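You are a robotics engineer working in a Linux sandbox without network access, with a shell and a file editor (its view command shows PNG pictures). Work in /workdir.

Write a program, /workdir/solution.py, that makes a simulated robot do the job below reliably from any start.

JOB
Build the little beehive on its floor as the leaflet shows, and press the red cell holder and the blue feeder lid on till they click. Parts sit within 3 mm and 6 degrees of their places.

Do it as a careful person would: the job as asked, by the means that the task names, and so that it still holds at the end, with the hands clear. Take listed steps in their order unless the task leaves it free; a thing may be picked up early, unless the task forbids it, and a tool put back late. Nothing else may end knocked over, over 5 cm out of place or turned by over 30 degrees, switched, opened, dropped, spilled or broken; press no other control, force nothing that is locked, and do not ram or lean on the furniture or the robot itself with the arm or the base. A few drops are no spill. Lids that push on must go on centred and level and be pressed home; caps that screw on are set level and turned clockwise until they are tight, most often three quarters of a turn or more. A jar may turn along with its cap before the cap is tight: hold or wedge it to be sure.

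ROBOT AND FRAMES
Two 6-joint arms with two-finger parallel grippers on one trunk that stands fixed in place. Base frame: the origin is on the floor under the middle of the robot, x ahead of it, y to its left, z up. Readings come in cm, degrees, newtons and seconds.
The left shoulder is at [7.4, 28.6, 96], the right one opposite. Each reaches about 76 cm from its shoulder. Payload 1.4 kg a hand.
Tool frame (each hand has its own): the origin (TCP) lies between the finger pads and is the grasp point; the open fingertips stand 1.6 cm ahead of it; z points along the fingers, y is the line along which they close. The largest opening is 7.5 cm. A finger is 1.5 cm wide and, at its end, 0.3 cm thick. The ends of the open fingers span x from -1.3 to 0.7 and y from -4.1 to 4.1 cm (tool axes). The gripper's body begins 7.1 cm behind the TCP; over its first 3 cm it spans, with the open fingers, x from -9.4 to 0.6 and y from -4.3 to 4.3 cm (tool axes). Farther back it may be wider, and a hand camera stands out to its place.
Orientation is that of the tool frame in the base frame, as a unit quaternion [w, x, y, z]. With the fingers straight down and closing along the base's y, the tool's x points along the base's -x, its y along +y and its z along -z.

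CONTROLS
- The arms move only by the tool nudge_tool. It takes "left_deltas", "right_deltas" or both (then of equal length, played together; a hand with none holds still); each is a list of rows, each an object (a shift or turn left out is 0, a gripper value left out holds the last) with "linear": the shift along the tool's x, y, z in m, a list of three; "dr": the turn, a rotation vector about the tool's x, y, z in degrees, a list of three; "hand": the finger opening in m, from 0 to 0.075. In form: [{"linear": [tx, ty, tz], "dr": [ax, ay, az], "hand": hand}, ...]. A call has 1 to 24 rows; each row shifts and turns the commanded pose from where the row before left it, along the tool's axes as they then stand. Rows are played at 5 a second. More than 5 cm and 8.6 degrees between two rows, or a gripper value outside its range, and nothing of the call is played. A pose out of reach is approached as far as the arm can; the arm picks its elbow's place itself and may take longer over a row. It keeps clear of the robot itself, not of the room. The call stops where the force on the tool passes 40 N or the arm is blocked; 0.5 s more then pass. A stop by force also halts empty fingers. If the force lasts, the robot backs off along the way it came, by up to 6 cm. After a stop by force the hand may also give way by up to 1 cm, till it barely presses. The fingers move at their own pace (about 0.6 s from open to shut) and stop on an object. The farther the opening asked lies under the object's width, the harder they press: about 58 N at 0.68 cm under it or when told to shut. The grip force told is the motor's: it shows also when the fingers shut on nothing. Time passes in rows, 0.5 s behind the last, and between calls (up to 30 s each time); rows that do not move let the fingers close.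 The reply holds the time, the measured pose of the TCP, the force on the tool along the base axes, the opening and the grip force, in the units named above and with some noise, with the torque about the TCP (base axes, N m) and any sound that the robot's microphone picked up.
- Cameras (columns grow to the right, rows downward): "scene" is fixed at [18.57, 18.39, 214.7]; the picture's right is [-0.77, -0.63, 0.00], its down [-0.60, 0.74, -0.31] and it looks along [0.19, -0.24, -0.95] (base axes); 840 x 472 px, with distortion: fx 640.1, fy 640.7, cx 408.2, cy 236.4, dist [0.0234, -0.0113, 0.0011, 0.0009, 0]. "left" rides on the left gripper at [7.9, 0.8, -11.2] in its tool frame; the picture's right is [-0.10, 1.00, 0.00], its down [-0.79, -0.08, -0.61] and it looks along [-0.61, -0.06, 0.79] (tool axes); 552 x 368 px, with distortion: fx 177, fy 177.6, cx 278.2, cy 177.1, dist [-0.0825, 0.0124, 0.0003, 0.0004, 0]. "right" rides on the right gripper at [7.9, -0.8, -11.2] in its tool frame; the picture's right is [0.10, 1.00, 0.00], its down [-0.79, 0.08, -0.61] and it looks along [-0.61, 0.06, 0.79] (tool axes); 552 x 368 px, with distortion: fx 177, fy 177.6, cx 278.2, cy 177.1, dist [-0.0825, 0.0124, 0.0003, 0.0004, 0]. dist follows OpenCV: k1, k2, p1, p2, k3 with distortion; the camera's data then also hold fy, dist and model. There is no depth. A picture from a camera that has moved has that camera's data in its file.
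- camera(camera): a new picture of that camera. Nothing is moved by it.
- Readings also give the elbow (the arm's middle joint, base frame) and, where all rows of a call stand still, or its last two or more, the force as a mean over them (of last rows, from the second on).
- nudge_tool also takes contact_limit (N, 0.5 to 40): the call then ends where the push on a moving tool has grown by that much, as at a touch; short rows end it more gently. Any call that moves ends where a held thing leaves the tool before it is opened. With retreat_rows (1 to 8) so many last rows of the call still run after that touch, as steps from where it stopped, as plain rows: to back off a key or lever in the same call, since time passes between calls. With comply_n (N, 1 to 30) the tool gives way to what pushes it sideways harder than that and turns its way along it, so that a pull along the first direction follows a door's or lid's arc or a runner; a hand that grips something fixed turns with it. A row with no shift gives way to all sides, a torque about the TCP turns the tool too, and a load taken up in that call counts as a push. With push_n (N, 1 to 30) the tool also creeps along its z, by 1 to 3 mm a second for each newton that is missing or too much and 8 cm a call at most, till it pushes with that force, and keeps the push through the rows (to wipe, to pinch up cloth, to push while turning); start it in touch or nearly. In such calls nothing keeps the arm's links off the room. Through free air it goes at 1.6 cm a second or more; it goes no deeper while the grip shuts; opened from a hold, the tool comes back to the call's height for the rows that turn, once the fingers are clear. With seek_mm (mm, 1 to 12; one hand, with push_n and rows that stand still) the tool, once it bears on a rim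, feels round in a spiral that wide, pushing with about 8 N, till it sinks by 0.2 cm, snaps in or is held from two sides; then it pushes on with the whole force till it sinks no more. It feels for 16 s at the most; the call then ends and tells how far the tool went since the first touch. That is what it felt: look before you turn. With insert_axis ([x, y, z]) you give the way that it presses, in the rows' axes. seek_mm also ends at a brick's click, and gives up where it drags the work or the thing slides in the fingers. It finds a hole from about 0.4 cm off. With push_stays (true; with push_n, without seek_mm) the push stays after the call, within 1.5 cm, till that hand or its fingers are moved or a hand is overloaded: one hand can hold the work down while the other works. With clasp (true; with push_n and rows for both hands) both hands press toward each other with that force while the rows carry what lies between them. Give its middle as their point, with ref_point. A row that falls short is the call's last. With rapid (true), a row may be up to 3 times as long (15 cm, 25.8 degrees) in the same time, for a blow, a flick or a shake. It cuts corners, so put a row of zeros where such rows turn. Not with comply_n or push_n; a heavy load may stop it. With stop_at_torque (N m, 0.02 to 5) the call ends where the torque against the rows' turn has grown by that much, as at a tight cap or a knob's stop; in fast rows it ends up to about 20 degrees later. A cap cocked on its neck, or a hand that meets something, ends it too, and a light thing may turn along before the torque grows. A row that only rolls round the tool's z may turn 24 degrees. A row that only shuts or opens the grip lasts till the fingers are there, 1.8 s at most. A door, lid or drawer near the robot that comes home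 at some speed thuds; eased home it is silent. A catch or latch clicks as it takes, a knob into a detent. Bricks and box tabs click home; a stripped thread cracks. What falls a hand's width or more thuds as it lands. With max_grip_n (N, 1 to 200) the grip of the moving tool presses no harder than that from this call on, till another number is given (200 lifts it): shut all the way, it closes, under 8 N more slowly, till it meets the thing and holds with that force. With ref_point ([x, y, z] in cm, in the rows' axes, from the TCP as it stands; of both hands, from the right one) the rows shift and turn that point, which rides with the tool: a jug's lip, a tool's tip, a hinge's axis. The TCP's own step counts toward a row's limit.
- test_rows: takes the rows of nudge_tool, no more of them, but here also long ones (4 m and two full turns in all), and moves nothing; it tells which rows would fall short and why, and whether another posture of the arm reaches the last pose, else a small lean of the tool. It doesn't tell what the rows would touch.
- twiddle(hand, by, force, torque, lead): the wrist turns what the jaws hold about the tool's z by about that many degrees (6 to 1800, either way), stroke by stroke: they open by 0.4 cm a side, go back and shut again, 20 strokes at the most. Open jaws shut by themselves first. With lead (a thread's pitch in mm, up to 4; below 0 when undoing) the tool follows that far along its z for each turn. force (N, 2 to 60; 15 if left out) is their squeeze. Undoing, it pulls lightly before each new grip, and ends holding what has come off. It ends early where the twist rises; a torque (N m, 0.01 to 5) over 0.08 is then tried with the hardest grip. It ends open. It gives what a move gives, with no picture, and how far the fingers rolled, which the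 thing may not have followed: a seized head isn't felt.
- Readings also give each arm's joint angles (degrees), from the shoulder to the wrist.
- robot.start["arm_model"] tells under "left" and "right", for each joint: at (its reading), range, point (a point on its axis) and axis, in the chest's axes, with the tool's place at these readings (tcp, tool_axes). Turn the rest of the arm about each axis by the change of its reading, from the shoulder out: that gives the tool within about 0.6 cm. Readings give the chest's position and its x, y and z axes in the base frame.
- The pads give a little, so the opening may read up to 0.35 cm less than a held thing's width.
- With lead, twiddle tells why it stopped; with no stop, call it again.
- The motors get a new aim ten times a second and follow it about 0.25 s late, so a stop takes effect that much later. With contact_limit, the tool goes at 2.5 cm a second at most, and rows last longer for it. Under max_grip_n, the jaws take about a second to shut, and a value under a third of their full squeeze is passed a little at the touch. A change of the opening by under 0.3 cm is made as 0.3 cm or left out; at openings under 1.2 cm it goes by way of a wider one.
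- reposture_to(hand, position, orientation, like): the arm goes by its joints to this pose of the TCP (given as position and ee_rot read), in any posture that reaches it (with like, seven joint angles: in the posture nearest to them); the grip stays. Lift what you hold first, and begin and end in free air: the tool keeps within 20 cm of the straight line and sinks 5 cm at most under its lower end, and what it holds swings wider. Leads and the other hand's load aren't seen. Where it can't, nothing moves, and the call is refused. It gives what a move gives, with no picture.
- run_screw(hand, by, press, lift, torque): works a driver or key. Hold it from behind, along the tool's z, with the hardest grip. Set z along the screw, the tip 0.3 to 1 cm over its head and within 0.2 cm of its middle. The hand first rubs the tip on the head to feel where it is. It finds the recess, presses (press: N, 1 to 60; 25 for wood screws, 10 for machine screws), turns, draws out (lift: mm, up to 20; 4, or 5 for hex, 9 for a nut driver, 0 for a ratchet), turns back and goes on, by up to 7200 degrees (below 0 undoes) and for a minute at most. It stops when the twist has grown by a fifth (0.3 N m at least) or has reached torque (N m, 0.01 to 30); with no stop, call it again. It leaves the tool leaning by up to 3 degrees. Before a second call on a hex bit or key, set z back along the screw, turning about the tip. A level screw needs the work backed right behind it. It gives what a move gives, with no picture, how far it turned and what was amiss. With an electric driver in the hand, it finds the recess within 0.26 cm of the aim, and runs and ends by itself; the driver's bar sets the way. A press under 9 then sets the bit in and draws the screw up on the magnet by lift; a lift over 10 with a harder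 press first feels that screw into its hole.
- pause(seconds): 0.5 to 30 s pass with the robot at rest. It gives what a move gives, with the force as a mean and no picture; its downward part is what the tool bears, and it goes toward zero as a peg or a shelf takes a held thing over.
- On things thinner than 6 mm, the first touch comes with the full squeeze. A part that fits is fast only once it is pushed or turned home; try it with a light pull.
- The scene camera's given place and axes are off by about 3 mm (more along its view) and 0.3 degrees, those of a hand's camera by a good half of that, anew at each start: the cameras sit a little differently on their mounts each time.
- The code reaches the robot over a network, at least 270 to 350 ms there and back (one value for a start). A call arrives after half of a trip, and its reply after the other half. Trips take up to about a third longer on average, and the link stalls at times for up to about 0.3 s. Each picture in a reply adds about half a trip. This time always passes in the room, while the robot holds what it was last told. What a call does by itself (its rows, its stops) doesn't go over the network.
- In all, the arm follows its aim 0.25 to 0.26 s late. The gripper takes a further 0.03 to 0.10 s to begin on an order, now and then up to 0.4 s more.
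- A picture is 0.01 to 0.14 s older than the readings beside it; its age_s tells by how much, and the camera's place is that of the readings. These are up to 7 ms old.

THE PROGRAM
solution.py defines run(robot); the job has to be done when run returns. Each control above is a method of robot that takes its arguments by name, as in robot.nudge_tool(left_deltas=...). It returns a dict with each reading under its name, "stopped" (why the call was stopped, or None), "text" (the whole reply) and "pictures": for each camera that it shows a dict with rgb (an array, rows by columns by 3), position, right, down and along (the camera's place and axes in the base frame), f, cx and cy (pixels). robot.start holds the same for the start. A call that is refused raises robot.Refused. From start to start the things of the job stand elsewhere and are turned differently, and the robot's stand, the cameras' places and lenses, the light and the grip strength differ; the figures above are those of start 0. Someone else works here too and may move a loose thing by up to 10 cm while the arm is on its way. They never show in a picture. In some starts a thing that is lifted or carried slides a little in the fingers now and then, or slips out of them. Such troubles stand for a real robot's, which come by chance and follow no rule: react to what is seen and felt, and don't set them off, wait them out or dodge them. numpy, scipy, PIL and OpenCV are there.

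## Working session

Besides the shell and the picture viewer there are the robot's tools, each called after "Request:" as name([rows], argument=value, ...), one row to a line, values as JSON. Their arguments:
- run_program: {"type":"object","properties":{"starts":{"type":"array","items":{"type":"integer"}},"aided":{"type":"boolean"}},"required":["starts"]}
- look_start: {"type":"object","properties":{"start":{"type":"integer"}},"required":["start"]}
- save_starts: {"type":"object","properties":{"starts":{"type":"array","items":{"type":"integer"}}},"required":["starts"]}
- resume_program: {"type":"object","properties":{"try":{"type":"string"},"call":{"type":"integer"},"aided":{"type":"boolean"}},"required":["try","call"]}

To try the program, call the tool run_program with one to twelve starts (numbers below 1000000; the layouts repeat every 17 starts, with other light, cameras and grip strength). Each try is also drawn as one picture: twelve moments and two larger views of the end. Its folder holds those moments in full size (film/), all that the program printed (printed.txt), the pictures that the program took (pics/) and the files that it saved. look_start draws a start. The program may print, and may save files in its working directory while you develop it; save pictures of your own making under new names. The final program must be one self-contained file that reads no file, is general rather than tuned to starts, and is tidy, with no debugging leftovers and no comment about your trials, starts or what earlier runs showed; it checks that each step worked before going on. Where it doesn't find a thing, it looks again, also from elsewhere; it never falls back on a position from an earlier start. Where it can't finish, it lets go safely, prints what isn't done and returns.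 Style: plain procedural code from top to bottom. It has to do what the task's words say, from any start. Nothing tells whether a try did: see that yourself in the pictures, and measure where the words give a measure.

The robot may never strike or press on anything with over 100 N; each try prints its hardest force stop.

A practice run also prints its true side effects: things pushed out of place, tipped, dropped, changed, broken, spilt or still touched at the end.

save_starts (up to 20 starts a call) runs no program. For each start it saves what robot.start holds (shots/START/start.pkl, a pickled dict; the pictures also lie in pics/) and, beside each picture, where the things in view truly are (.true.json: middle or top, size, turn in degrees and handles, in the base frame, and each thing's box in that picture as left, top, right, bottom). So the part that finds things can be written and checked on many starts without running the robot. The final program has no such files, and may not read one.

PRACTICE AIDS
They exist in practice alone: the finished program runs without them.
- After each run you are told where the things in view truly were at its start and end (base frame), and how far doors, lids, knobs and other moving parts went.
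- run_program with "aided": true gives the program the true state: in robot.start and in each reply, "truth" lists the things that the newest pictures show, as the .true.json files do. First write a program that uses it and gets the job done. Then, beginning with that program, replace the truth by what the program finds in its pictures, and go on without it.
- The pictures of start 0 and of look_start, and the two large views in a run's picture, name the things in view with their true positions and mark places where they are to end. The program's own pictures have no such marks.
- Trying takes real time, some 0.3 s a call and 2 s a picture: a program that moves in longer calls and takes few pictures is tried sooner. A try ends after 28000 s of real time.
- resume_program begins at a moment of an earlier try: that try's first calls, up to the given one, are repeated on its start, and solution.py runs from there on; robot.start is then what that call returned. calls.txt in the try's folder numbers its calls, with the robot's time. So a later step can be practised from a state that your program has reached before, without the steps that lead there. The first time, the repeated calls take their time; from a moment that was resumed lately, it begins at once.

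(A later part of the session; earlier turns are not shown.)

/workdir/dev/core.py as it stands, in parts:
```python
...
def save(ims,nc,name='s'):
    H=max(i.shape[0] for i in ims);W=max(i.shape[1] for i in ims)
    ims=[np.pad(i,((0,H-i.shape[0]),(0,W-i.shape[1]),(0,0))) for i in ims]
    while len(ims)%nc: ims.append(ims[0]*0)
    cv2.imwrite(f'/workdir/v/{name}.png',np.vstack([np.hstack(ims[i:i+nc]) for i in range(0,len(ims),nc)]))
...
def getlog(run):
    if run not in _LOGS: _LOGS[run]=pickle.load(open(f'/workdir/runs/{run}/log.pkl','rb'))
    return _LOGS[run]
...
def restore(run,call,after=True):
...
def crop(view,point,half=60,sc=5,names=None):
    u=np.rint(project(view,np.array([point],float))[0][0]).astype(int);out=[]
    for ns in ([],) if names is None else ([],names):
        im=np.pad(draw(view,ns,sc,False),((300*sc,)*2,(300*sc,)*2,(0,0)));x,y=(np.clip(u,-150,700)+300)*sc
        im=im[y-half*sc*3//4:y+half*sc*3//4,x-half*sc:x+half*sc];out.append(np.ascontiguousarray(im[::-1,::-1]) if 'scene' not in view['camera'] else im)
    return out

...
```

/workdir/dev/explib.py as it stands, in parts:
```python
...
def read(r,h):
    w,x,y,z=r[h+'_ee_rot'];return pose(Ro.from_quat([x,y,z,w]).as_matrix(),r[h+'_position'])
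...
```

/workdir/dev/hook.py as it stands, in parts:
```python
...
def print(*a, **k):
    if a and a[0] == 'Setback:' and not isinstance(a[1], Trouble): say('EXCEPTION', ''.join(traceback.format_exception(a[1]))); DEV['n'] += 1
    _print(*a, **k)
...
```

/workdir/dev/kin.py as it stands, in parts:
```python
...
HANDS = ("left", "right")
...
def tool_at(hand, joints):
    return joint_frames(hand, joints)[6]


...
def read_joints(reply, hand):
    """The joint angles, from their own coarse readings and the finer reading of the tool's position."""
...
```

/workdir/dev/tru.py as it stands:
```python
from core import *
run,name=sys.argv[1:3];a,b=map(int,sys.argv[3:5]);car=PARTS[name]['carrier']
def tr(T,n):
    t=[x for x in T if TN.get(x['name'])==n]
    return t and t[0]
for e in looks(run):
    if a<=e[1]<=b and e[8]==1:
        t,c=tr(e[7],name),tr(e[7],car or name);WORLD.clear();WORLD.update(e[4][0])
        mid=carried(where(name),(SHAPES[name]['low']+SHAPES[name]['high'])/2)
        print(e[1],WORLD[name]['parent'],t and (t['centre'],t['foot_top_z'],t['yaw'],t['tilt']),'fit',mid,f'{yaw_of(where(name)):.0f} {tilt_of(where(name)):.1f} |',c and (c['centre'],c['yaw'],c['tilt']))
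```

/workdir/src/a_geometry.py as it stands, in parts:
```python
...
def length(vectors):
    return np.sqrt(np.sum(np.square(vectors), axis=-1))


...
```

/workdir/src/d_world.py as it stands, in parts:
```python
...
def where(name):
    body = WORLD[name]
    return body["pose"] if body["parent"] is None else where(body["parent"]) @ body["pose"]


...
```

```bash
cd /workdir && grep -v "creep\| plan " runs/016_start16/trace.txt | cut -c1-240 | awk '/=== build_in grille/{f=1} f' | sed -n 1,60p; cd dev; export OMP_NUM_THREADS=1 OPENBLAS_NUM_THREADS=1; python tru.py 016_start16 block 170 260
```

```text
[175 397s] === build_in grille None
[178 408s] travel right [-17.  53.  70.  55.  -7. 102.] err [-0.03 -0.39  0.48  0.48 -0.28 -1.01]
[179 408s] look 0.5s all 0.85 r:0.36,0.6 | block n80 s0.99 c0.89 e0.95 d0.02,0.2
[181 412s] look 0.3s all 0.85 r:0.24,0.4 | block n84 s0.99 c0.87 e0.95 d0.01,0.0
[184 419s] grip right 0 1.11 57.1
[186 422s] look 0.3s all 0.84 r:0.26,0.4 | block n42 s1.00 c0.63 e0.93 d0.05,0.7
[186 422s] === pick block None
[189 431s] travel left [ 15. -32. 110.  78.   0.   0.] err [-0.82 -0.64 -0.2  -0.48 -0.08 -0.41]
[193 447s] travel right [ 36.  61.  54.  70.   7. -57.] err [-0.28 -1.32  0.33 -0.12 -0.57  0.72]
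[195 452s] travel left [ -5.  14. 119.  13.  49. -36.] err [ 0.02 -0.15 -0.52  0.65 -0.72  0.12]
[197 452s] look 1.2s all 0.79 l:0.24,0.7 r:0.25,0.5 | block n61 s0.89 c0.54 e0.85 d0.11,0.4 MISS [-0.    0.44  4.56  0.34  0.58 -1.25] | floor n1018 s0.69 c0.68 e0.71 d0.03,0.1
[200 457s] look 0.7s all 0.78 l:0.02,0.1 r:0.11,0.1 | block n52 s0.96 c0.59 e0.91 d0.04,0.1 MISS [ 0.05  0.01  2.17  0.49  0.63 -0.19] | floor n992 s0.72 c0.67 e0.72 d0.00,0.2
[201 462s] poised block miss 0.484 h 0.55
[203 462s] look 0.7s all 0.77 l:0.02,0.0 r:0.06,0.2 | block n55 s0.95 c0.56 e0.90 d0.01,0.2 MISS [-0.12  0.23  2.18  0.69  1.08  0.22] | floor n999 s0.70 c0.66 e0.70 d0.01,0.0
[206 466s] look 0.7s all 0.78 l:0.03,0.1 r:0.08,0.1 | block n54 s0.93 c0.61 e0.88 d0.02,0.1 MISS [-0.03  0.09  1.75  0.21  0.69  0.19] | floor n987 s0.70 c0.65 e0.71 d0.01,0.0
[211 474s] look 0.7s all 0.79 l:0.02,0.1 r:0.07,0.1 | block n55 s0.95 c0.57 e0.90 d0.02,0.2 MISS [ 0.04 -0.02  2.36  0.05  0.86  0.12] | floor n1020 s0.71 c0.68 e0.72 d0.00,0.0
[212 479s] poised block miss 0.198 h 0.47
[214 479s] look 0.7s all 0.77 l:0.01,0.0 r:0.02,0.0 | block n54 s0.91 c0.55 e0.87 d0.00,0.1 MISS [-0.11  0.16  2.06  0.36  1.18 -0.02] | floor n999 s0.69 c0.66 e0.70 d0.01,0.0
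[217 483s] look 0.8s all 0.78 l:0.01,0.0 r:0.07,0.1 | block n52 s0.96 c0.59 e0.91 d0.01,0.3 MISS [ 0.01 -0.01  1.62 -0.08  0.44  0.03] | floor n1003 s0.70 c0.65 e0.72 d0.01,0.0
[220 487s] look 0.7s all 0.78 l:0.02,0.0 r:0.08,0.1 | block n51 s0.90 c0.60 e0.86 d0.01,0.0 MISS [-0.04  0.04  2.15  0.13  0.61  0.05] | floor n991 s0.71 c0.66 e0.71 d0.00,0.0
[223 497s] poised block miss 0.182 h 0.64
[225 497s] look 0.7s all 0.78 l:0.01,0.0 r:0.04,0.1 | block n55 s0.89 c0.55 e0.86 d0.01,0.1 MISS [-0.05  0.24  2.24  0.3   0.15 -0.24] | floor n996 s0.71 c0.67 e0.71 d0.00,0.0
[228 501s] look 0.7s all 0.78 l:0.02,0.0 r:0.01,0.1 | block n52 s0.94 c0.57 e0.89 d0.04,0.1 MISS [ 0.1   0.02  1.67 -0.34 -0.35 -0.2 ] | floor n981 s0.71 c0.66 e0.72 d0.00,0.1
[231 505s] look 0.8s all 0.78 l:0.02,0.0 r:0.06,0.2 | block n51 s0.92 c0.55 e0.88 d0.02,0.1 MISS [ 0.09  0.01  2.46 -0.21 -0.18 -0.21] | floor n1010 s0.71 c0.66 e0.71 d0.01,0.0
[232 509s] poised block miss 0.433 h 0.59
[234 509s] look 0.7s all 0.77 l:0.02,0.1 r:0.05,0.1 | block n55 s0.91 c0.59 e0.87 d0.04,0.2 MISS [-0.24  0.36  2.15  0.22  0.39 -0.15] | floor n989 s0.69 c0.66 e0.68 d0.02,0.1
[235 514s] poised block miss 0.492 h 0.56
[237 514s] look 0.8s all 0.78 l:0.02,0.0 r:0.01,0.0 | block n54 s0.93 c0.60 e0.88 d0.01,0.1 MISS [-0.24  0.29  2.18  0.07  0.4  -0.11] | floor n989 s0.70 c0.65 e0.69 d0.01,0.0
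[240 518s] look 0.8s all 0.77 l:0.02,0.1 r:0.02,0.1 | block n51 s0.96 c0.58 e0.91 d0.02,0.1 MISS [-0.11  0.09  1.66 -0.51 -0.13 -0.03] | floor n995 s0.68 c0.66 e0.69 d0.02,0.1
[243 522s] look 0.8s all 0.77 l:0.01,0.0 r:0.06,0.0 | block n52 s0.96 c0.56 e0.91 d0.01,0.2 MISS [-0.1   0.09  2.39 -0.4  -0.18 -0.05] | floor n1003 s0.68 c0.66 e0.69 d0.00,0.0
[245 529s] poised block miss 0.573 h 0.48
[247 529s] look 0.8s all 0.78 l:0.02,0.1 r:0.05,0.1 | block n52 s0.94 c0.56 e0.89 d0.02,0.2 MISS [-0.12  0.02  2.05 -0.63 -0.08 -0.15] | floor n1014 s0.71 c0.66 e0.71 d0.02,0.1
[250 533s] look 0.8s all 0.77 l:0.01,0.0 r:0.07,0.1 | block n52 s0.90 c0.56 e0.86 d0.02,0.2 MISS [-0.   -0.1   1.66 -1.11 -0.57 -0.11] | floor n1015 s0.68 c0.63 e0.69 d0.01,0.1
[250 533s] TROUBLE the block won't go in
[251 536s] bear 0 [-0.6, 0.4, 0.1] [41.87 12.59 93.57]
[252 538s] bear 0 [-0.4, -1.1, -0.8] [45.94 -7.18 78.98]
[256 547s] travel left [ 15. -32. 110.  78.   0.   0.] err [-1.1  -0.87  0.23 -0.21 -0.1  -1.2 ]
[259 557s] travel right [-15. -32. 110.  78.   0.   0.] err [-0.59  0.03 -0.51  0.65 -0.11 -1.  ]
[262 557s] look 1.8s all 0.83 l:0.16,1.2 r:0.32,0.6 | block n76 s0.97 c0.63 e0.93 d0.10,0.7
[265 570s] travel right [ 21.  45.  85.  50.  -7. 108.] err [-0.16 -0.23  0.25  0.72  0.54 -0.44]
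[267 575s] travel left [-26.  10. 150. -44.  23. -31.] err [ 0.07  0.15 -0.61  0.82 -0.85  0.48]
[269 575s] look 1.4s all 0.75 l:0.43,1.1 r:0.45,0.3 | block n78 s0.92 c0.79 e0.89 d0.04,0.3 MISS [-0.71  0.26  3.35  0.4   1.01  0.31] | floor n1141 s0.69 c0.68 e0.69 d0.03,0.2
[272 580s] look 0.9s all 0.76 l:0.02,0.1 r:0.07,0.1 | block n77 s0.92 c0.79 e0.89 d0.00,0.0 MISS [-0.11  0.12  2.09  0.58  0.22  0.04] | floor n1105 s0.72 c0.65 e0.71 d0.00,0.0
[274 588s] poised block miss 0.481 h 0.37
[276 588s] look 0.8s all 0.74 l:0.01,0.0 r:0.07,0.1 | block n78 s0.95 c0.78 e0.91 d0.01,0.2 MISS [ 0.08 -0.09  1.99  0.15 -0.44  0.05] | floor n1099 s0.71 c0.66 e0.70 d0.00,0.0
[279 592s] look 0.9s all 0.77 l:0.03,0.1 r:0.02,0.0 | block n77 s0.95 c0.77 e0.91 d0.04,0.3 MISS [0.03 0.04 1.66 0.58 0.03 0.11] | floor n1101 s0.73 c0.66 e0.71 d0.01,0.0
[282 596s] look 0.9s all 0.76 l:0.01,0.1 r:0.06,0.1 | block n78 s0.90 c0.77 e0.87 d0.02,0.2 MISS [0.05 0.02 2.37 0.29 0.07 0.16] | floor n1128 s0.73 c0.66 e0.72 d0.00,0.0
[283 600s] poised block miss 0.676 h 0.31
[285 600s] look 0.9s all 0.75 l:0.04,0.1 r:0.04,0.0 | block n79 s0.90 c0.79 e0.87 d0.04,0.0 MISS [ 0.09 -0.19  1.84 -0.    0.05  0.19] | floor n1112 s0.72 c0.67 e0.71 d0.02,0.0
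[289 613s] poised block miss 0.728 h 0.08
[291 613s] look 0.9s all 0.74 l:0.02,0.0 r:0.09,0.1 | block n76 s0.91 c0.79 e0.88 d0.01,0.1 MISS [0.03 0.07 1.68 0.68 0.28 0.11] | floor n1098 s0.71 c0.65 e0.70 d0.00,0.0
[294 618s] look 0.8s all 0.76 l:0.03,0.1 r:0.07,0.1 | block n76 s0.97 c0.75 e0.93 d0.01,0.0 MISS [0.03 0.06 1.65 0.72 0.34 0.12] | floor n1110 s0.72 c0.67 e0.71 d0.01,0.0
[297 622s] look 0.9s all 0.75 l:0.03,0.1 r:0.05,0.1 | block n76 s0.89 c0.77 e0.87 d0.02,0.1 MISS [ 0.07 -0.01  2.49  0.28  0.12  0.14] | floor n1128 s0.72 c0.66 e0.70 d0.00,0.0
[299 629s] poised block miss 0.651 h 0.62
[301 629s] look 0.8s all 0.76 l:0.03,0.0 r:0.03,0.1 | block n77 s0.91 c0.78 e0.88 d0.02,0.1 MISS [ 0.06 -0.27  2.18 -0.23  0.33 -0.08] | floor n1128 s0.73 c0.66 e0.72 d0.01,0.0
[304 633s] look 0.8s all 0.75 l:0.05,0.1 r:0.08,0.0 | block n76 s0.96 c0.72 e0.92 d0.04,0.1 MISS [-0.02 -0.04  1.58  0.5   0.69 -0.09] | floor n1114 s0.68 c0.66 e0.69 d0.02,0.0
[307 638s] look 0.8s all 0.75 l:0.02,0.0 r:0.05,0.1 | block n76 s0.92 c0.77 e0.89 d0.01,0.0 MISS [-0.09  0.13  2.12  0.69  0.72 -0.1 ] | floor n1116 s0.71 c0.67 e0.70 d0.00,0.0
[308 642s] poised block miss 0.743 h 0.48
[310 642s] look 0.8s all 0.74 l:0.02,0.0 r:0.04,0.1 | block n76 s0.88 c0.76 e0.86 d0.02,0.0 MISS [ 0.2  -0.32  2.13 -0.37  0.04  0.45] | floor n1117 s0.70 c0.67 e0.70 d0.01,0.0
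[313 646s] look 0.8s all 0.75 l:0.01,0.1 r:0.04,0.1 | block n78 s0.96 c0.75 e0.92 d0.02,0.1 MISS [ 0.13 -0.11  1.58  0.26  0.37  0.48] | floor n1103 s0.71 c0.66 e0.71 d0.01,0.0
175 None ([54.4, -37.8, 74.8], [74.0, 75.5], -120.0, 0) fit [ 54.46 -37.52  74.77] 60 0.0 | ([38.4, -8.1, 75.9], -89.0, 0)
179 None ([54.4, -37.8, 74.8], [74.0, 75.5], -120.0, 0) fit [ 54.45 -37.5   74.77] 60 0.0 | ([38.4, -8.1, 75.9], -89.0, 0)
181 None ([54.4, -37.8, 74.8], [74.0, 75.5], -120.0, 0) fit [ 54.44 -37.5   74.77] 60 0.0 | ([38.4, -8.1, 75.9], -89.0, 0)
186 right ([54.1, -37.7, 78.0], [77.2, 78.7], -120.0, 0) fit [ 54.17 -37.42  77.87] 60 0.5 | ([38.4, -8.1, 75.9], -89.0, 0)
197 right ([46.2, -8.0, 80.7], [79.9, 81.5], 90.0, 1) fit [46.42 -7.7  80.73] -91 0.7 | ([38.4, -8.1, 75.9], -89.0, 0)
200 right ([45.8, -8.1, 78.3], [77.5, 79.1], 91.0, 1) fit [45.99 -7.78 78.34] -90 0.8 | ([38.4, -8.1, 75.9], -89.0, 0)
203 right ([46.0, -7.9, 78.3], [77.5, 79.2], 91.0, 2) fit [46.2  -7.61 78.35] -89 1.3 | ([38.4, -8.1, 75.9], -89.0, 0)
206 right ([45.9, -8.0, 77.9], [77.1, 78.7], 91.0, 1) fit [46.08 -7.7  77.93] -89 0.7 | ([38.4, -8.1, 75.9], -89.0, 0)
211 right ([45.8, -8.1, 78.5], [77.7, 79.3], 91.0, 1) fit [45.97 -7.77 78.53] -89 0.9 | ([38.4, -8.1, 75.9], -89.0, 0)
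214 right ([46.0, -8.0, 78.2], [77.4, 79.0], 91.0, 2) fit [46.15 -7.62 78.23] -89 1.2 | ([38.4, -8.1, 75.9], -89.0, 0)
217 right ([45.8, -8.1, 77.8], [77.0, 78.6], 91.0, 1) fit [45.99 -7.74 77.8 ] -89 0.4 | ([38.4, -8.1, 75.9], -89.0, 0)
220 right ([45.9, -8.0, 78.3], [77.5, 79.1], 91.0, 1) fit [46.02 -7.69 78.32] -89 0.6 | ([38.4, -8.1, 75.9], -89.0, 0)
225 right ([46.0, -8.0, 78.4], [77.6, 79.2], 91.0, 1) fit [46.22 -7.67 78.42] -90 0.3 | ([38.4, -8.1, 75.9], -89.0, 0)
228 right ([45.8, -8.1, 77.8], [77.0, 78.6], 91.0, 1) fit [46.01 -7.82 77.85] -90 0.5 | ([38.4, -8.1, 75.9], -89.0, 0)
231 right ([45.8, -8.1, 78.6], [77.8, 79.4], 91.0, 1) fit [46.01 -7.81 78.64] -90 0.3 | ([38.4, -8.1, 75.9], -89.0, 0)
234 right ([46.1, -7.8, 78.3], [77.5, 79.1], 91.0, 2) fit [46.33 -7.47 78.32] -90 0.4 | ([38.4, -8.1, 75.9], -89.0, 0)
237 right ([46.1, -7.8, 78.3], [77.5, 79.1], 91.0, 1) fit [46.27 -7.48 78.35] -90 0.4 | ([38.4, -8.1, 75.9], -89.0, 0)
240 right ([45.9, -7.9, 77.8], [77.0, 78.6], 91.0, 1) fit [46.06 -7.62 77.83] -90 0.5 | ([38.4, -8.1, 75.9], -89.0, 0)
243 right ([45.9, -7.9, 78.5], [77.7, 79.3], 91.0, 1) fit [46.06 -7.62 78.57] -90 0.4 | ([38.4, -8.1, 75.9], -89.0, 0)
247 right ([45.8, -7.9, 78.2], [77.4, 79.0], 91.0, 1) fit [46.01 -7.61 78.22] -90 0.6 | ([38.4, -8.1, 75.9], -89.0, 0)
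250 right ([45.7, -8.0, 77.8], [77.0, 78.6], 91.0, 0) fit [45.89 -7.7  77.84] -90 1.2 | ([38.4, -8.1, 75.9], -89.0, 0)
```

```bash
cd /workdir/dev; export OMP_NUM_THREADS=1 OPENBLAS_NUM_THREADS=1; cat > flip0.py <<'E'
from core import *
V,e=restore('016_start16',14);ims=[]
for v in V: ims+=crop(v,where('floor')[:3,3],70,4,['floor'])
V,e=restore('016_start16',217)
for v in V: ims+=crop(v,where('floor')[:3,3],140,2,['floor'])
save(ims,4)
E
python flip0.py
```

```text
(no output)
```

View /workdir/v/s.png

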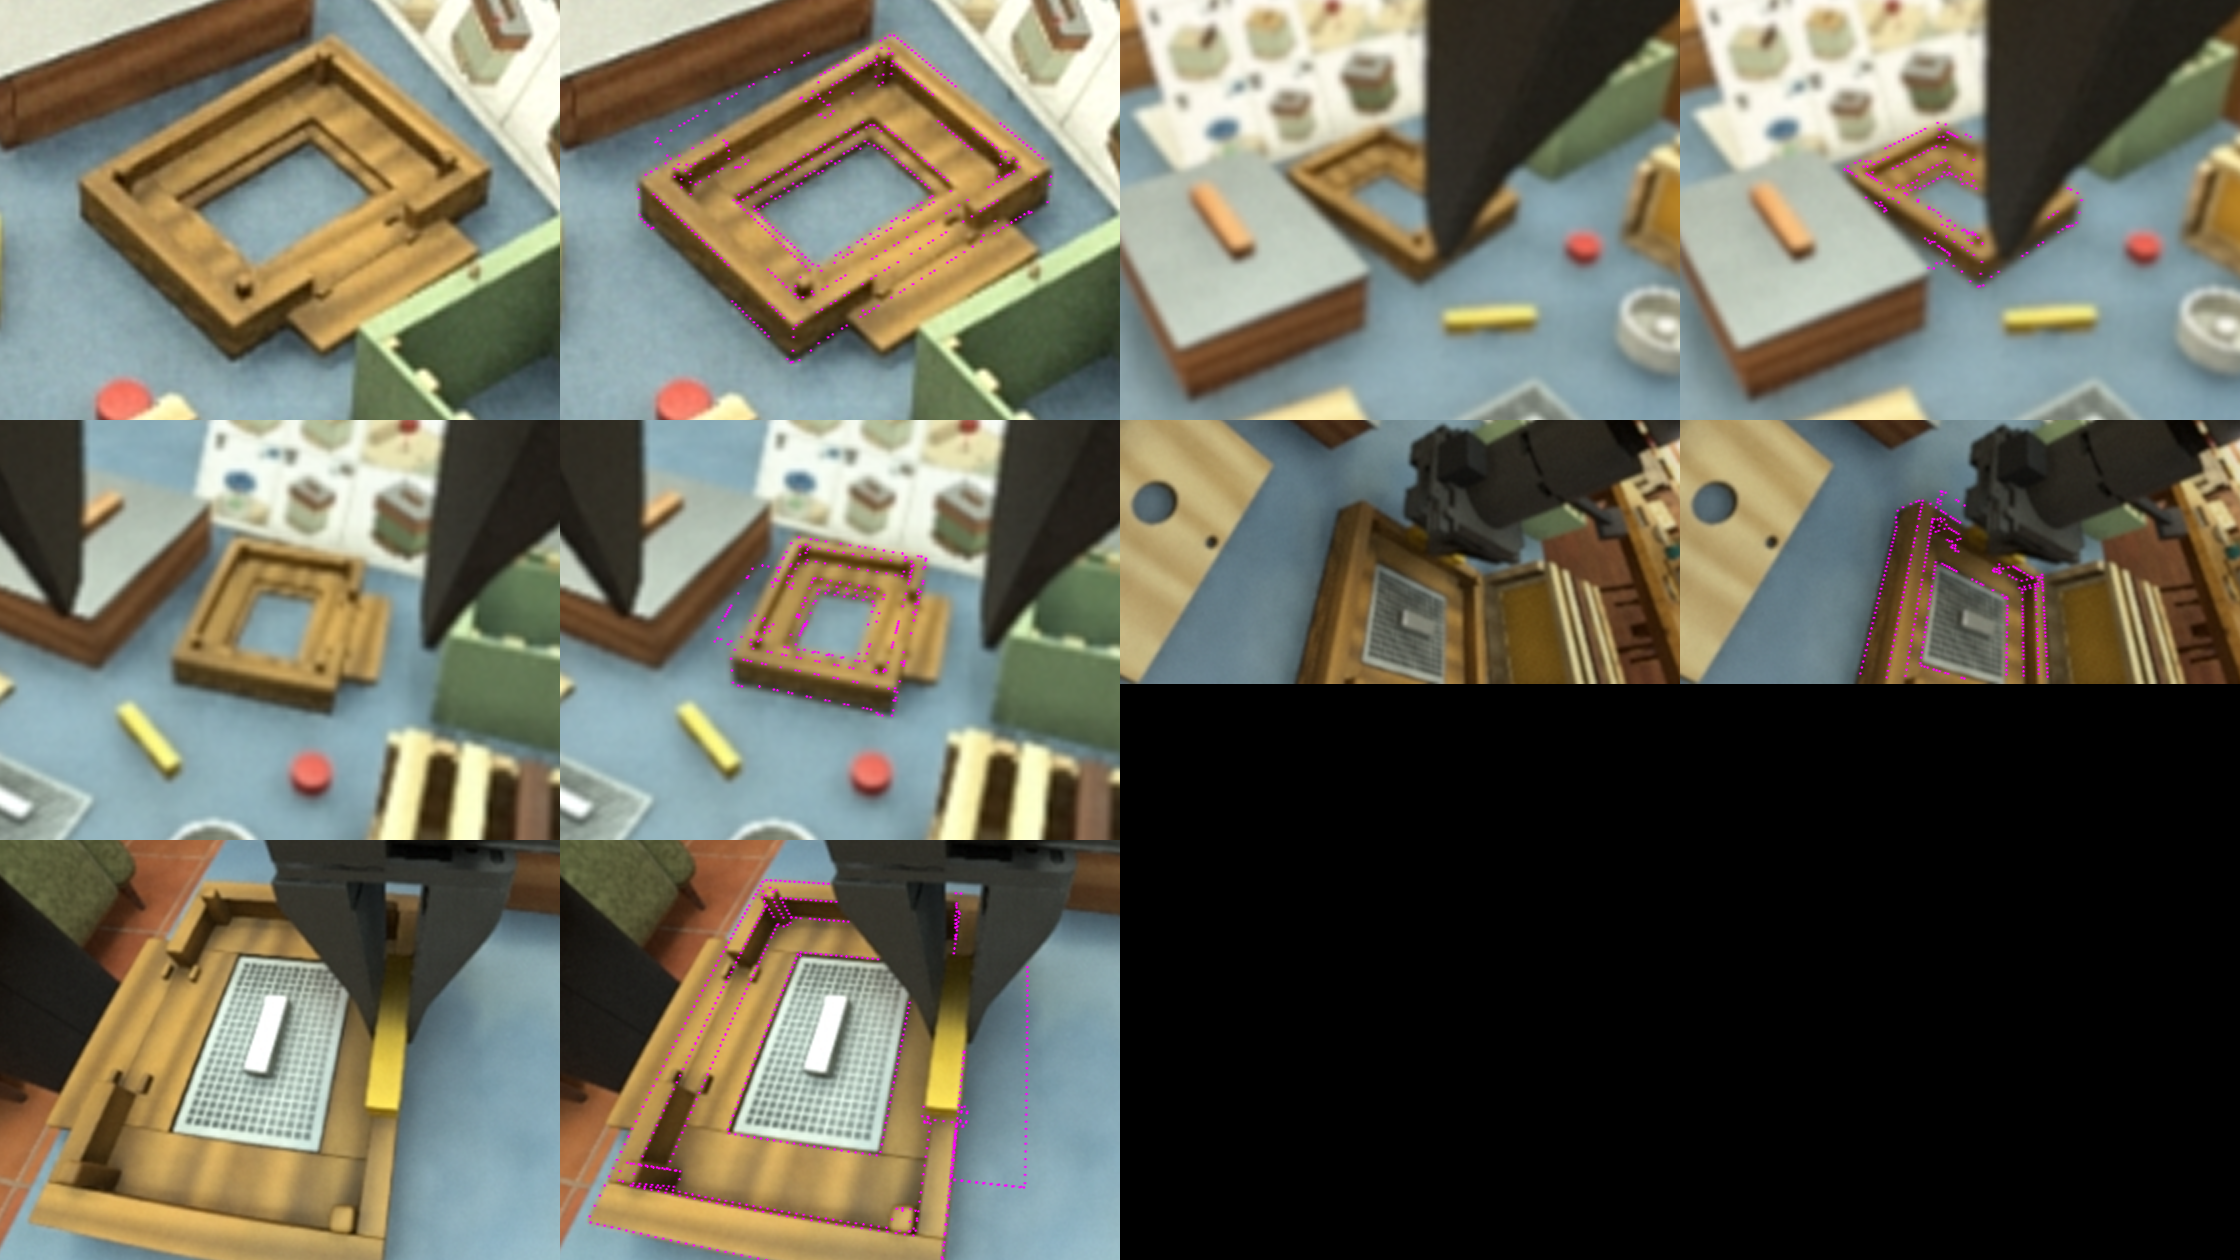

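```bash
cd /workdir && for s in 4 7 9 10 2 11; do echo "== $s"; grep -n "TROUBLE\|STOPPED\|TEXT\|=== build_in\|EXCEPTION\|SKIP\|skipping" runs/016_start$s/trace.txt | cut -c1-170 | awk -F: '{$1="";print}' | tr '\n' ';' | sed 's/=== build_in//g; s/ None//g' | cut -c1-2600; echo; done
```

```text
== 4
 [142 320s]  grille; [185 403s]  block; [220 474s]  box; [265 560s]  frame 1; [316 655s]  frame 2; [359 736s]  frame 3; [406 826s]  frame 4; [451 913s]  dummy; [510 1044s]  crown; [548 1124s] TEXT heard  snap; [554 1134s]  holder; [591 1211s]  dish; [637 1306s]  cup; [676 1393s] STOPPED nudge_tool stopped in row 8 (left hand)  the arm was blocked; the commanded pose is now the measured one; [676 1393s] TEXT stopped in row 8 (left hand)  the arm was blocked; the commanded pose is now the measured one; [677 1394s] TROUBLE the left arm was hindered; [697 1432s] STOPPED nudge_tool stopped in row 8 (left hand)  the arm was blocked (hand on something outside); the commanded pose is now the measured one; [697 1432s] TEXT stopped in row 8 (left hand)  the arm was blocked (hand on something outside); the commanded pose is now the measured one; [698 1433s] TROUBLE the left arm was hindered; [704 1442s] TROUBLE the lid doesn't sit right; [748 1528s] TEXT heard  snap; [754 1538s]  lid; [878 1792s] TROUBLE the roof won't go in; [951 1946s]  roof;

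== 7
 [22 52s] TROUBLE the fingers missed the grille; [217 476s]  grille; [264 560s]  block; [345 711s]  box; [406 826s]  frame 1; [477 947s]  frame 2; [526 1039s]  frame 3; [585 1153s]  frame 4; [629 1236s]  dummy; [688 1362s]  crown; [725 1438s] TEXT heard  snap; [731 1448s]  holder; [739 1470s] TEXT the right forearm leant on something, up to 18 N; [740 1472s] TEXT the right forearm leant on something, up to 15 N; [741 1474s] TEXT the right forearm leant on something, up to 16 N; [742 1476s] TEXT the right forearm leant on something, up to 18 N; [742 1476s] TROUBLE the right hand is blocked; [743 1478s] TEXT the right forearm leant on something, up to 15 N; [744 1480s] TEXT the right forearm leant on something, up to 12 N; [785 1556s]  dish; [822 1629s] TROUBLE the dish isn't where it was expected; [834 1658s] TEXT heard  thud, thud, thud, thud; [835 1658s] TROUBLE the dish isn't where it was expected; [842 1668s] TROUBLE there is no room for the cup; [847 1691s] SKIP cup; [864 1730s] TROUBLE the dish isn't where it was expected; [881 1773s] TROUBLE the dish isn't where it was expected; [898 1816s] TROUBLE the dish isn't where it was expected; [915 1859s] TROUBLE the dish isn't where it was expected; [932 1902s] TROUBLE the dish isn't where it was expected; [949 1946s] TROUBLE the dish isn't where it was expected; [966 1989s] TROUBLE the dish isn't where it was expected; [983 2033s] TROUBLE the dish isn't where it was expected;

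== 9
 [60 124s]  grille; [231 477s] TROUBLE the block won't go in; [353 717s]  block; [396 809s]  box; [457 929s]  frame 1; [519 1051s]  frame 2; [563 1132s]  frame 3; [677 1330s]  frame 4; [753 1470s]  dummy; [804 1578s]  crown; [849 1679s] skipping the held press; [869 1716s] STOPPED nudge_tool stopped in row 5 (right hand)  the arm was blocked (hand on something outside); the commanded pose is now the measured one; [869 1716s] TEXT stopped in row 5 (right hand)  the arm was blocked (hand on something outside); the commanded pose is now the measured one; [870 1717s] TROUBLE the right arm was hindered; [876 1725s] TROUBLE the holder doesn't sit right; [908 1793s] TROUBLE the crown isn't where it was expected; [928 1841s] TROUBLE the crown isn't where it was expected; [1055 2152s] TROUBLE the holder won't go in; [1088 2238s] skipping the held press; [1094 2246s] TROUBLE the holder doesn't sit right; [1103 2264s] SKIP holder; [1181 2445s] TROUBLE the dish won't go in; [1245 2601s] TROUBLE the dish won't go in; [1305 2744s] TROUBLE the dish won't go in; [1368 2898s] TROUBLE the dish won't go in; [1438 3072s] TROUBLE the dish won't go in; [1518 3265s] TROUBLE the dish won't go in;

== 10
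 [149 346s]  grille; [205 456s]  block; [270 588s]  box; [326 695s]  frame 1; [377 794s]  frame 2; [421 875s]  frame 3; [465 960s]  frame 4; [514 1053s]  dummy; [552 1132s]  crown; [586 1205s] skipping the held press; [614 1252s] TROUBLE the holder doesn't sit right; [655 1332s] skipping the held press; [675 1367s] TEXT heard  snap; [681 1377s]  holder; [719 1456s]  dish; [756 1533s]  cup; [784 1593s] skipping the held press; [801 1623s] TEXT heard  snap; [807 1633s]  lid; [881 1778s]  roof;

== 2
 [167 370s]  grille; [207 445s]  block; [281 598s]  box; [322 673s]  frame 1; [372 765s]  frame 2; [416 845s]  frame 3; [461 930s]  frame 4; [513 1032s]  dummy; [572 1153s]  crown; [606 1227s] skipping the held press; [627 1263s] STOPPED nudge_tool stopped in row 3 (right hand)  the arm was blocked (hand on something outside); the commanded pose is now the measured one; [627 1263s] TEXT stopped in row 3 (right hand)  the arm was blocked (hand on something outside); the commanded pose is now the measured one; [628 1264s] TROUBLE the right arm was hindered; [634 1272s] TROUBLE the holder doesn't sit right; [672 1346s] skipping the held press; [695 1386s] STOPPED nudge_tool stopped in row 3 (left hand)  the arm was blocked (hand on something outside); the commanded pose is now the measured one; [695 1386s] TEXT stopped in row 3 (left hand)  the arm was blocked (hand on something outside); the commanded pose is now the measured one; [696 1387s] TROUBLE the left arm was hindered; [702 1395s] TROUBLE the holder doesn't sit right; [739 1470s] skipping the held press; [765 1518s] TROUBLE the holder doesn't sit right; [774 1533s] SKIP holder; [810 1611s]  dish; [842 1675s]  cup; [872 1745s] skipping the held press; [891 1779s] TEXT heard  snap; [897 1790s]  lid; [947 1891s]  roof;

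== 11
 [28 72s] STOPPED nudge_tool stopped in row 7 (left hand)  the held thing left the tool; the commanded pose is now the measured one; [28 72s] TEXT stopped in row 7 (left hand)  the held thing left the tool; the commanded pose is now the measured one; [29 73s] TROUBLE the grille slipped out of the fingers; [171 378s]  grille; [214 462s]  block; [257 550s]  box; [303 638s]  frame 1; [344 714s]  frame 2; [393 805s]  frame 3; [443 897s]  frame 4; [496 1002s]  dummy; [496 1002s] TROUBLE there is no room for the crown; [506 1021s] TROUBLE there is no room for the crown; [511 1030s] TROUBLE there is no room for the crown; [516 1037s] SKIP crown;
```

```bash
cd /workdir && awk '/=== build_in cup/{f=1} f' runs/016_start4/trace.txt | grep -v " plan " | cut -c1-235 | sed -n 1,150p | grep -v "creep" | sed 's/| dish n.*//; s/| crown n.*//; s/| floor n.*//' | head -75; cd dev; export OMP_NUM_THREADS=1 OPENBLAS_NUM_THREADS=1; python tru.py 016_start4 lid 655 756
```

```text
[637 1306s] === build_in cup None
[639 1315s] travel left [ 21.  22. 126.  29.  45.  82.] err [-0.23 -0.25 -0.51  0.62 -1.04 -0.54]
[640 1315s] look 0.4s all 0.82 l:0.22,1.1 | lid n260 s0.79 c0.98 e0.78 d0.20,0.0
[642 1318s] look 0.2s all 0.82 l:0.04,0.2 | lid n251 s0.84 c0.95 e0.83 d0.02,0.0
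[645 1326s] grip left 0 1.63 55.9
[647 1329s] look 0.3s all 0.88 l:0.10,0.1 | lid n203 s0.92 c0.64 e0.90 d0.20,0.8
[647 1329s] === pick lid None
[649 1335s] travel right [-15. -32. 110.  78.   0.   0.] err [ 1.18  0.   -1.17 -0.08  0.52  0.7 ]
[652 1346s] travel left [-47.  44.  60.  34.   9.  10.] err [-0.26 -0.12  0.12  0.25  0.38  0.19]
[654 1351s] travel right [-19.  26. 104.  34. -71.   5.] err [ 0.17 -0.65  0.2   0.18  1.09  0.01]
[656 1351s] look 1.4s all 0.80 l:0.84,1.0 r:0.09,0.3 | lid n382 s0.77 c0.81 e0.77 d0.22,0.6 MISS [-0.47  0.02  2.76  1.58 -0.29  0.  ] 
[660 1358s] look 1.0s all 0.77 l:0.08,0.0 r:0.02,0.0 | lid n394 s0.80 c0.79 e0.80 d0.03,0.4 MISS [-0.19 -0.15  1.1   0.02 -0.05 -0.  ] 
[664 1371s] poised lid miss 0.671 h 0.44
[666 1371s] look 1.0s all 0.78 l:0.03,0.1 r:0.02,0.1 | lid n383 s0.79 c0.81 e0.79 d0.02,0.1 MISS [-0.05 -0.09  0.81  0.42  0.7   0.  ] 
[668 1378s] poised lid miss 0.684 h 0.45
[670 1378s] look 1.0s all 0.77 l:0.09,0.1 r:0.01,0.0 | lid n392 s0.74 c0.81 e0.74 d0.02,0.3 MISS [-0.   -0.12  0.86  0.59  0.7   0.  ] 
[673 1383s] look 1.0s all 0.79 l:0.03,0.1 r:0.02,0.1 | lid n314 s0.81 c0.79 e0.80 d0.04,0.7 MISS [-0.04 -0.05  0.12  0.87  0.15  0.  ] 
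[673 1383s] === pass_rim lid None
[675 1390s] bear 9 [-1.8, 2.4, 8.4] [ 43.07 -13.43  91.27]
[676 1393s] STOPPED nudge_tool stopped in row 8 (left hand): the arm was blocked; the commanded pose is now the measured one
[676 1393s] TEXT stopped in row 8 (left hand): the arm was blocked; the commanded pose is now the measured one
[677 1394s] RESYNC left
[677 1394s] TROUBLE the left arm was hindered
[677 1394s] === press_home left None
[678 1396s] bear 0 [-2.3, 2.4, -0.5] [ 43.06 -13.58  91.55]
[679 1397s] grip left 3.83 3.81 0.1
[683 1402s] look 1.0s all 0.84 l:0.05,0.1 r:0.04,0.1 
[684 1406s] grip left 0 0.0 40.2
[688 1411s] look 1.0s all 0.82 l:0.04,0.1 r:0.01,0.1 
[692 1417s] look 1.0s all 0.83 l:0.06,0.0 r:0.01,0.0 
[696 1429s] bear 9 [0.9, 0.2, 9.0] [ 43.66 -14.18  92.2 ]
[697 1432s] STOPPED nudge_tool stopped in row 8 (left hand): the arm was blocked (hand on something outside); the commanded pose is now the measured one
[697 1432s] TEXT stopped in row 8 (left hand): the arm was blocked (hand on something outside); the commanded pose is now the measured one
[698 1433s] RESYNC left
[698 1433s] TROUBLE the left arm was hindered
[698 1433s] === press_home left None
[699 1435s] bear 0 [0.3, 0.1, 1.0] [ 43.66 -14.28  92.33]
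[702 1442s] grip left 7.5 7.48 0.0
[704 1442s] look 0.9s all 0.86 l:0.10,0.2 r:0.08,0.1 
[704 1442s] === press_on_top left None
[704 1442s] TROUBLE the lid doesn't sit right
[705 1445s] bear 0 [-0.4, -1.4, -0.1] [ 43.78 -14.32  96.19]
[706 1447s] bear 0 [1.2, 1.2, 0.2] [ 44.31 -25.29  95.05]
[709 1454s] travel left [ 15. -32. 110.  78.   0.   0.] err [-0.22 -0.21 -0.54 -0.22  0.22  0.09]
[711 1459s] travel right [-15. -32. 110.  78.   0.   0.] err [ 2.35 -0.19 -1.09  0.3   1.65  2.11]
[714 1459s] look 1.8s all 0.86 l:1.25,1.1 r:0.12,0.2
[716 1468s] travel right [21. 24. 79. 61. -1.  1.] err [ 0.21  0.44 -0.2   0.84  0.7   0.54]
[717 1468s] look 0.7s all 0.79 r:0.14,0.5 
[721 1476s] look 0.5s all 0.77 r:0.11,0.4 
[723 1482s] grip right 0 1.63 56.0
[726 1486s] look 0.3s all 0.75 r:0.05,0.2 | lid n190 s0.69 c0.95 e0.70 d0.08,0.7 MISS [ 0.08  0.04  3.57  0.64  0.03 -0.  ]
[726 1486s] === pick lid None
[728 1491s] travel right [ 21.  26.  79.  61.  -8. -26.] err [ 0.05  0.28 -0.51  0.22  0.42  0.37]
[730 1496s] travel left [-27.   6. 116.   1.  33. -24.] err [-0.06 -0.23 -0.7   1.36 -0.63  0.48]
[732 1496s] look 1.6s all 0.82 l:0.91,0.6 r:0.13,0.4 | lid n321 s0.71 c0.80 e0.71 d0.04,0.2 MISS [ 0.07 -0.17  3.58 -0.66  0.52  0.  ] 
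[735 1502s] look 1.1s all 0.79 l:0.06,0.1 r:0.10,0.2 | lid n324 s0.69 c0.95 e0.70 d0.05,2.1 MISS [-0.1  -0.02  0.92 -0.38 -1.87 -0.  ] 
[738 1512s] poised lid miss 0.348 h 0.56
[740 1512s] look 1.1s all 0.77 l:0.05,0.1 r:0.09,0.5 | lid n314 s0.67 c0.94 e0.67 d0.08,2.1 MISS [ 0.16 -0.05  0.98 -0.1  -0.08  0.  ] 
[743 1517s] look 1.1s all 0.80 l:0.06,0.1 r:0.03,0.2 | lid n291 s0.87 c0.94 e0.87 d0.04,0.5 MISS [-0.07  0.01  0.12  0.1   0.71  0.  ] 
[743 1517s] === pass_rim lid None
[745 1523s] bear 9 [0.0, -0.7, 4.9] [ 43.41 -14.13  91.5 ]
[746 1525s] bear 15 [3.0, 0.9, 14.4] [ 43.38 -14.18  91.42]
[747 1526s] bear 20 [-1.0, -0.4, 17.5] [ 43.31 -14.27  91.3 ]
[748 1528s] TEXT heard: snap
[748 1528s] bear 25 [-0.1, 0.0, 22.0] [ 43.23 -14.35  91.03]
[748 1528s] === press_home right None
[749 1532s] bear 0 [0.0, -0.6, 0.3] [ 43.43 -14.18  91.49]
[750 1533s] grip right 3.83 3.81 0.0
[754 1538s] look 1.1s all 0.83 l:0.02,0.1 r:0.04,0.1 
[754 1538s] === build_in lid None
[756 1545s] travel left [-19.  38.  90.  12. -18. -18.] err [-0.09 -0.68 -0.12  0.05  0.44 -0.34]
[757 1545s] look 0.3s all 0.88 l:0.43,0.9 | roof n212 s0.89 c0.75 e0.88 d0.02,0.1
[760 1551s] look 0.2s all 0.81 l:0.10,0.9 | roof n212 s0.82 c0.76 e0.81 d0.03,0.0
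[762 1556s] grip left 0 1.97 55.6
[764 1559s] look 0.3s all 0.82 | roof n278 s0.83 c0.71 e0.83 d0.34,0.4
656 left ([43.6, -15.4, 92.4], [91.4, 93.4], -66.0, 1) fit [ 43.06 -14.4   92.56] 14 1.5 | ([44.0, -15.3, 87.7], -88.0, 0)
660 left ([43.9, -15.5, 90.8], [89.9, 91.7], -65.0, 0) fit [ 43.37 -14.47  90.91] 16 0.1 | ([44.0, -15.3, 87.7], -88.0, 0)
666 left ([44.0, -15.4, 90.5], [89.5, 91.5], -64.0, 1) fit [ 43.5  -14.37  90.63] 18 0.7 | ([44.0, -15.3, 87.7], -88.0, 0)
670 left ([44.0, -15.4, 90.6], [89.6, 91.6], -64.0, 1) fit [ 43.56 -14.37  90.68] 18 0.8 | ([44.0, -15.3, 87.7], -88.0, 0)
673 left ([44.1, -15.4, 89.9], [88.9, 90.9], -64.0, 2) fit [ 43.51 -14.41  89.96] 17 0.8 | ([44.0, -15.3, 87.7], -88.0, 1)
683 dish ([44.1, -15.3, 89.8], [88.9, 90.7], -64.0, 0) fit [ 43.57 -14.31  89.92] 17 0.3 | ([44.1, -15.3, 87.7], -89.0, 0)
688 dish ([44.1, -15.3, 89.8], [88.9, 90.7], -64.0, 0) fit [ 43.58 -14.3   89.93] 17 0.6 | ([44.1, -15.3, 87.7], -89.0, 0)
692 dish ([44.1, -15.3, 89.8], [88.9, 90.7], -64.0, 0) fit [ 43.59 -14.3   89.92] 17 0.6 | ([44.1, -15.3, 87.7], -89.0, 0)
704 dish ([43.9, -15.1, 89.8], [88.9, 90.7], -65.0, 0) fit [ 43.42 -14.16  89.93] 17 0.3 | ([43.9, -15.2, 87.7], -89.0, 0)
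714 dish ([43.9, -15.1, 89.8], [88.9, 90.7], -65.0, 0) fit [ 43.47 -14.11  89.93] 17 0.3 | ([43.9, -15.2, 87.7], -89.0, 0)
717 dish ([43.9, -15.1, 89.8], [88.9, 90.7], -65.0, 0) fit [ 43.42 -14.13  89.98] 17 1.6 | ([43.9, -15.2, 87.7], -89.0, 0)
721 dish ([43.9, -15.1, 89.8], [88.9, 90.7], -65.0, 0) fit [ 43.46 -14.1   89.97] 17 1.3 | ([43.9, -15.2, 87.7], -89.0, 0)
726 right ([44.0, -15.1, 93.3], [92.4, 94.2], -65.0, 0) fit [ 43.59 -14.05  93.41] 17 0.6 | ([43.9, -15.2, 87.7], -89.0, 0)
732 right ([44.1, -15.3, 93.3], [92.4, 94.3], -37.0, 1) fit [ 43.75 -14.07  93.43] 45 1.0 | ([43.9, -15.2, 87.7], -89.0, 0)
735 right ([43.9, -15.2, 90.7], [89.8, 91.6], -37.0, 0) fit [ 43.48 -14.09  90.78] 45 1.8 | ([43.9, -15.2, 87.7], -89.0, 0)
740 right ([44.1, -15.1, 90.7], [89.8, 91.7], -44.0, 0) fit [ 43.71 -13.92  90.84] 38 0.2 | ([43.9, -15.2, 87.7], -89.0, 0)
743 right ([43.9, -15.1, 89.9], [89.0, 90.9], -44.0, 1) fit [ 43.56 -14.    89.98] 38 0.9 | ([44.0, -15.2, 87.7], -89.0, 0)
754 dish ([43.9, -15.2, 89.7], [88.8, 90.6], -43.0, 0) fit [ 43.58 -14.03  89.84] 38 1.0 | ([43.9, -15.2, 87.7], -89.0, 0)
```

```bash
cd /workdir/dev; export OMP_NUM_THREADS=1 OPENBLAS_NUM_THREADS=1; cat > blk2.py <<'E'
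from core import *
import os,re
for run in sorted(os.listdir('/workdir/runs')):
    if run[:3] not in ('014','015','016'): continue
    try: L=getlog(run)
    except Exception: continue
    tr=open(f'/workdir/runs/{run}/trace.txt').read().split('\n')
    bears={int(l[1:].split()[0]):l for l in tr if ' bear ' in l and ' bear 0' not in l}
    C=[e for e in L if e[0]=='call'];out=[]
    for i,e in enumerate(C[:-1]):
        st=e[3]['stopped']
        if e[1] in bears or (st and 'blocked' in st):
            r=e[3];h=max(HANDS,key=lambda h:abs(r[h+'_contact_force'][2])) if not st else ('left' if 'left' in st else 'right')
            cmd=C[i+1][4][h];j=read_joints(r,h)
            if st: out.append(f"STOP{e[1]}(F{r[h+'_contact_force'][2]:.0f} {st[15:22]} prevlead {length((tool_at(h,e[4][h])-tool_at(h,j))[:3,3]):.1f} q{np.round(j).astype(int).tolist()})")
            else: out.append(f"{bears[e[1]].split()[3]}:F{r[h+'_contact_force'][2]:.0f}/L{length((tool_at(h,cmd)-tool_at(h,j))[:3,3]):.1f}/w{abs(cmd-j)[3:].max():.0f}")
    if out: print(run,' '.join(out))
    _LOGS=None
    import core;core._LOGS.clear()
E
python blk2.py
```

```text
014_start1 STOP103(F0 24 (rig prevlead 44.8 q[19, 76, 23, 87, -15, -81]) STOP116(F0 24 (rig prevlead 45.2 q[19, 75, 24, 86, -15, -81]) STOP147(F-0 24 (rig prevlead 45.2 q[19, 76, 24, 86, -15, -81]) STOP168(F-3 24 (rig prevlead 45.9 q[-15, -32, 112, 78, 0, 0])
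014_start15 9:F10/L4.5/w4 15:F15/L7.6/w6 20:F17/L10.0/w8 9:F8/L4.9/w4 15:F12/L8.6/w7 20:F17/L11.5/w10
014_start3 9:F7/L2.3/w1 15:F14/L4.0/w2 20:F20/L5.4/w3 25:F23/L6.6/w3 29:F26/L7.7/w4 32:F30/L8.4/w4 35:F33/L9.4/w5 9:F9/L2.4/w1 15:F16/L4.1/w2 20:F17/L5.6/w3 25:F23/L6.8/w4 29:F27/L7.9/w4 32:F28/L8.6/w5 35:F33/L9.6/w5 9:F8/L2.3/w1 15:F12/L4.1/w2 20:F18/L5.5/w3 25:F24/L6.7/w3 29:F27/L7.8/w4 32:F30/L8.4/w5 35:F35/L9.5/w5 9:F6/L4.2/w4 15:F13/L7.0/w6
014_start8 9:F10/L4.7/w3 15:F12/L7.8/w6 20:F18/L10.4/w8 25:F22/L12.5/w10 9:F6/L4.8/w3 15:F12/L8.2/w6 20:F19/L10.8/w8
015_start1 9:F8/L2.1/w0 15:F14/L3.9/w0 20:F18/L5.3/w0 25:F23/L6.6/w0 29:F27/L7.6/w0 32:F29/L8.1/w0 35:F33/L9.1/w0 9:F9/L2.1/w1 15:F14/L3.5/w2 20:F18/L4.8/w2 25:F24/L6.1/w3 29:F27/L7.0/w3 32:F30/L7.4/w4 35:F34/L8.3/w5 9:F9/L2.2/w1 15:F16/L3.9/w1 20:F19/L5.3/w1 25:F25/L6.5/w2 29:F27/L7.4/w2 32:F29/L8.0/w2 35:F35/L8.9/w2 9:F8/L1.9/w1 15:F11/L3.3/w1 20:F16/L4.6/w2 25:F22/L5.7/w3 9:F10/L4.4/w2 15:F16/L7.2/w3 20:F20/L9.5/w4
015_start12 9:F9/L3.7/w3 15:F12/L6.0/w5 20:F16/L8.1/w6 25:F21/L9.7/w8 9:F10/L4.6/w3 15:F14/L7.7/w4 20:F19/L10.3/w6 25:F23/L12.6/w8
015_start15 9:F8/L6.6/w5 15:F13/L11.0/w9 STOP50(F2 7 (righ prevlead 11.3 q[47, 58, 69, 16, 0, 1])
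015_start16 9:F6/L2.3/w3 15:F11/L4.0/w5 20:F14/L5.5/w7 25:F19/L6.9/w9 9:F10/L5.0/w3 15:F14/L8.3/w4 20:F20/L10.8/w6
015_start2 9:F8/L1.5/w0 15:F11/L2.8/w1 20:F16/L3.8/w1 25:F21/L4.8/w1 9:F6/L3.1/w1 15:F14/L5.5/w1 20:F19/L7.6/w1 25:F22/L9.5/w2
015_start3 9:F8/L1.6/w0 15:F12/L3.0/w1 20:F18/L4.2/w1 25:F21/L5.1/w1 29:F26/L5.9/w1 32:F26/L6.4/w1 35:F30/L7.0/w1 9:F7/L1.4/w1 15:F13/L2.5/w1 20:F19/L3.4/w1 25:F22/L4.3/w2 29:F25/L4.9/w2 32:F28/L5.2/w2 35:F31/L5.6/w3
015_start4 9:F8/L3.9/w2 15:F13/L6.5/w3 20:F18/L8.7/w4 25:F23/L10.7/w5 29:F26/L12.3/w5 32:F30/L13.4/w6 STOP78(F4 3 (righ prevlead 14.7 q[50, 48, 85, 28, 0, 7])
015_start7 9:F7/L3.0/w1 15:F12/L5.1/w2 20:F17/L6.8/w3 25:F22/L8.7/w4 29:F27/L9.9/w4 32:F29/L10.7/w4 9:F9/L6.2/w4 15:F17/L10.3/w7 20:F20/L13.4/w9 STOP113(F2 6 (left prevlead 14.3 q[-66, 61, 56, 31, 12, 22])
016_start10 9:F8/L2.0/w1 15:F11/L3.5/w2 20:F18/L4.8/w2 25:F22/L6.0/w3 29:F25/L6.6/w3 32:F27/L7.5/w3 35:F31/L8.3/w4 9:F7/L2.1/w1 15:F10/L3.6/w1 20:F16/L4.5/w2 25:F21/L5.9/w2 29:F24/L6.6/w3 9:F8/L2.9/w3 15:F14/L4.9/w5
016_start2 9:F6/L3.2/w3 15:F13/L5.6/w4 20:F19/L7.7/w5 25:F23/L9.4/w6 29:F26/L10.6/w6 STOP627(F6 3 (righ prevlead 11.9 q[45, 40, 67, 60, -13, -64]) 9:F7/L3.0/w2 15:F12/L5.5/w4 20:F16/L7.4/w5 25:F23/L9.2/w6 29:F26/L10.4/w7 32:F29/L11.6/w7 STOP695(F5 3 (left prevlead 12.8 q[-36, 31, 84, 45, 14, 26]) 9:F6/L4.2/w4 15:F11/L7.4/w8 20:F15/L9.9/w10 25:F22/L12.1/w12 29:F26/L14.0/w13 9:F9/L4.8/w4 15:F13/L8.1/w7 20:F18/L10.8/w9 25:F23/L12.9/w11
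016_start4 9:F8/L2.9/w0 15:F15/L4.8/w1 20:F18/L6.3/w2 9:F8/L6.7/w6 STOP676(F3 8 (left prevlead 6.8 q[-47, 45, 64, 29, 8, 7]) 9:F9/L7.1/w6 STOP697(F-0 8 (left prevlead 7.2 q[-47, 46, 62, 29, 8, 7]) 9:F5/L2.3/w1 15:F14/L4.2/w1 20:F18/L5.6/w2 25:F22/L7.0/w2
016_start7 9:F7/L4.0/w2 15:F14/L6.6/w4 20:F17/L8.6/w6
016_start9 9:F7/L5.7/w3 15:F14/L9.1/w7 STOP869(F1 5 (righ prevlead 9.9 q[32, 40, 74, 33, -6, -10])
```

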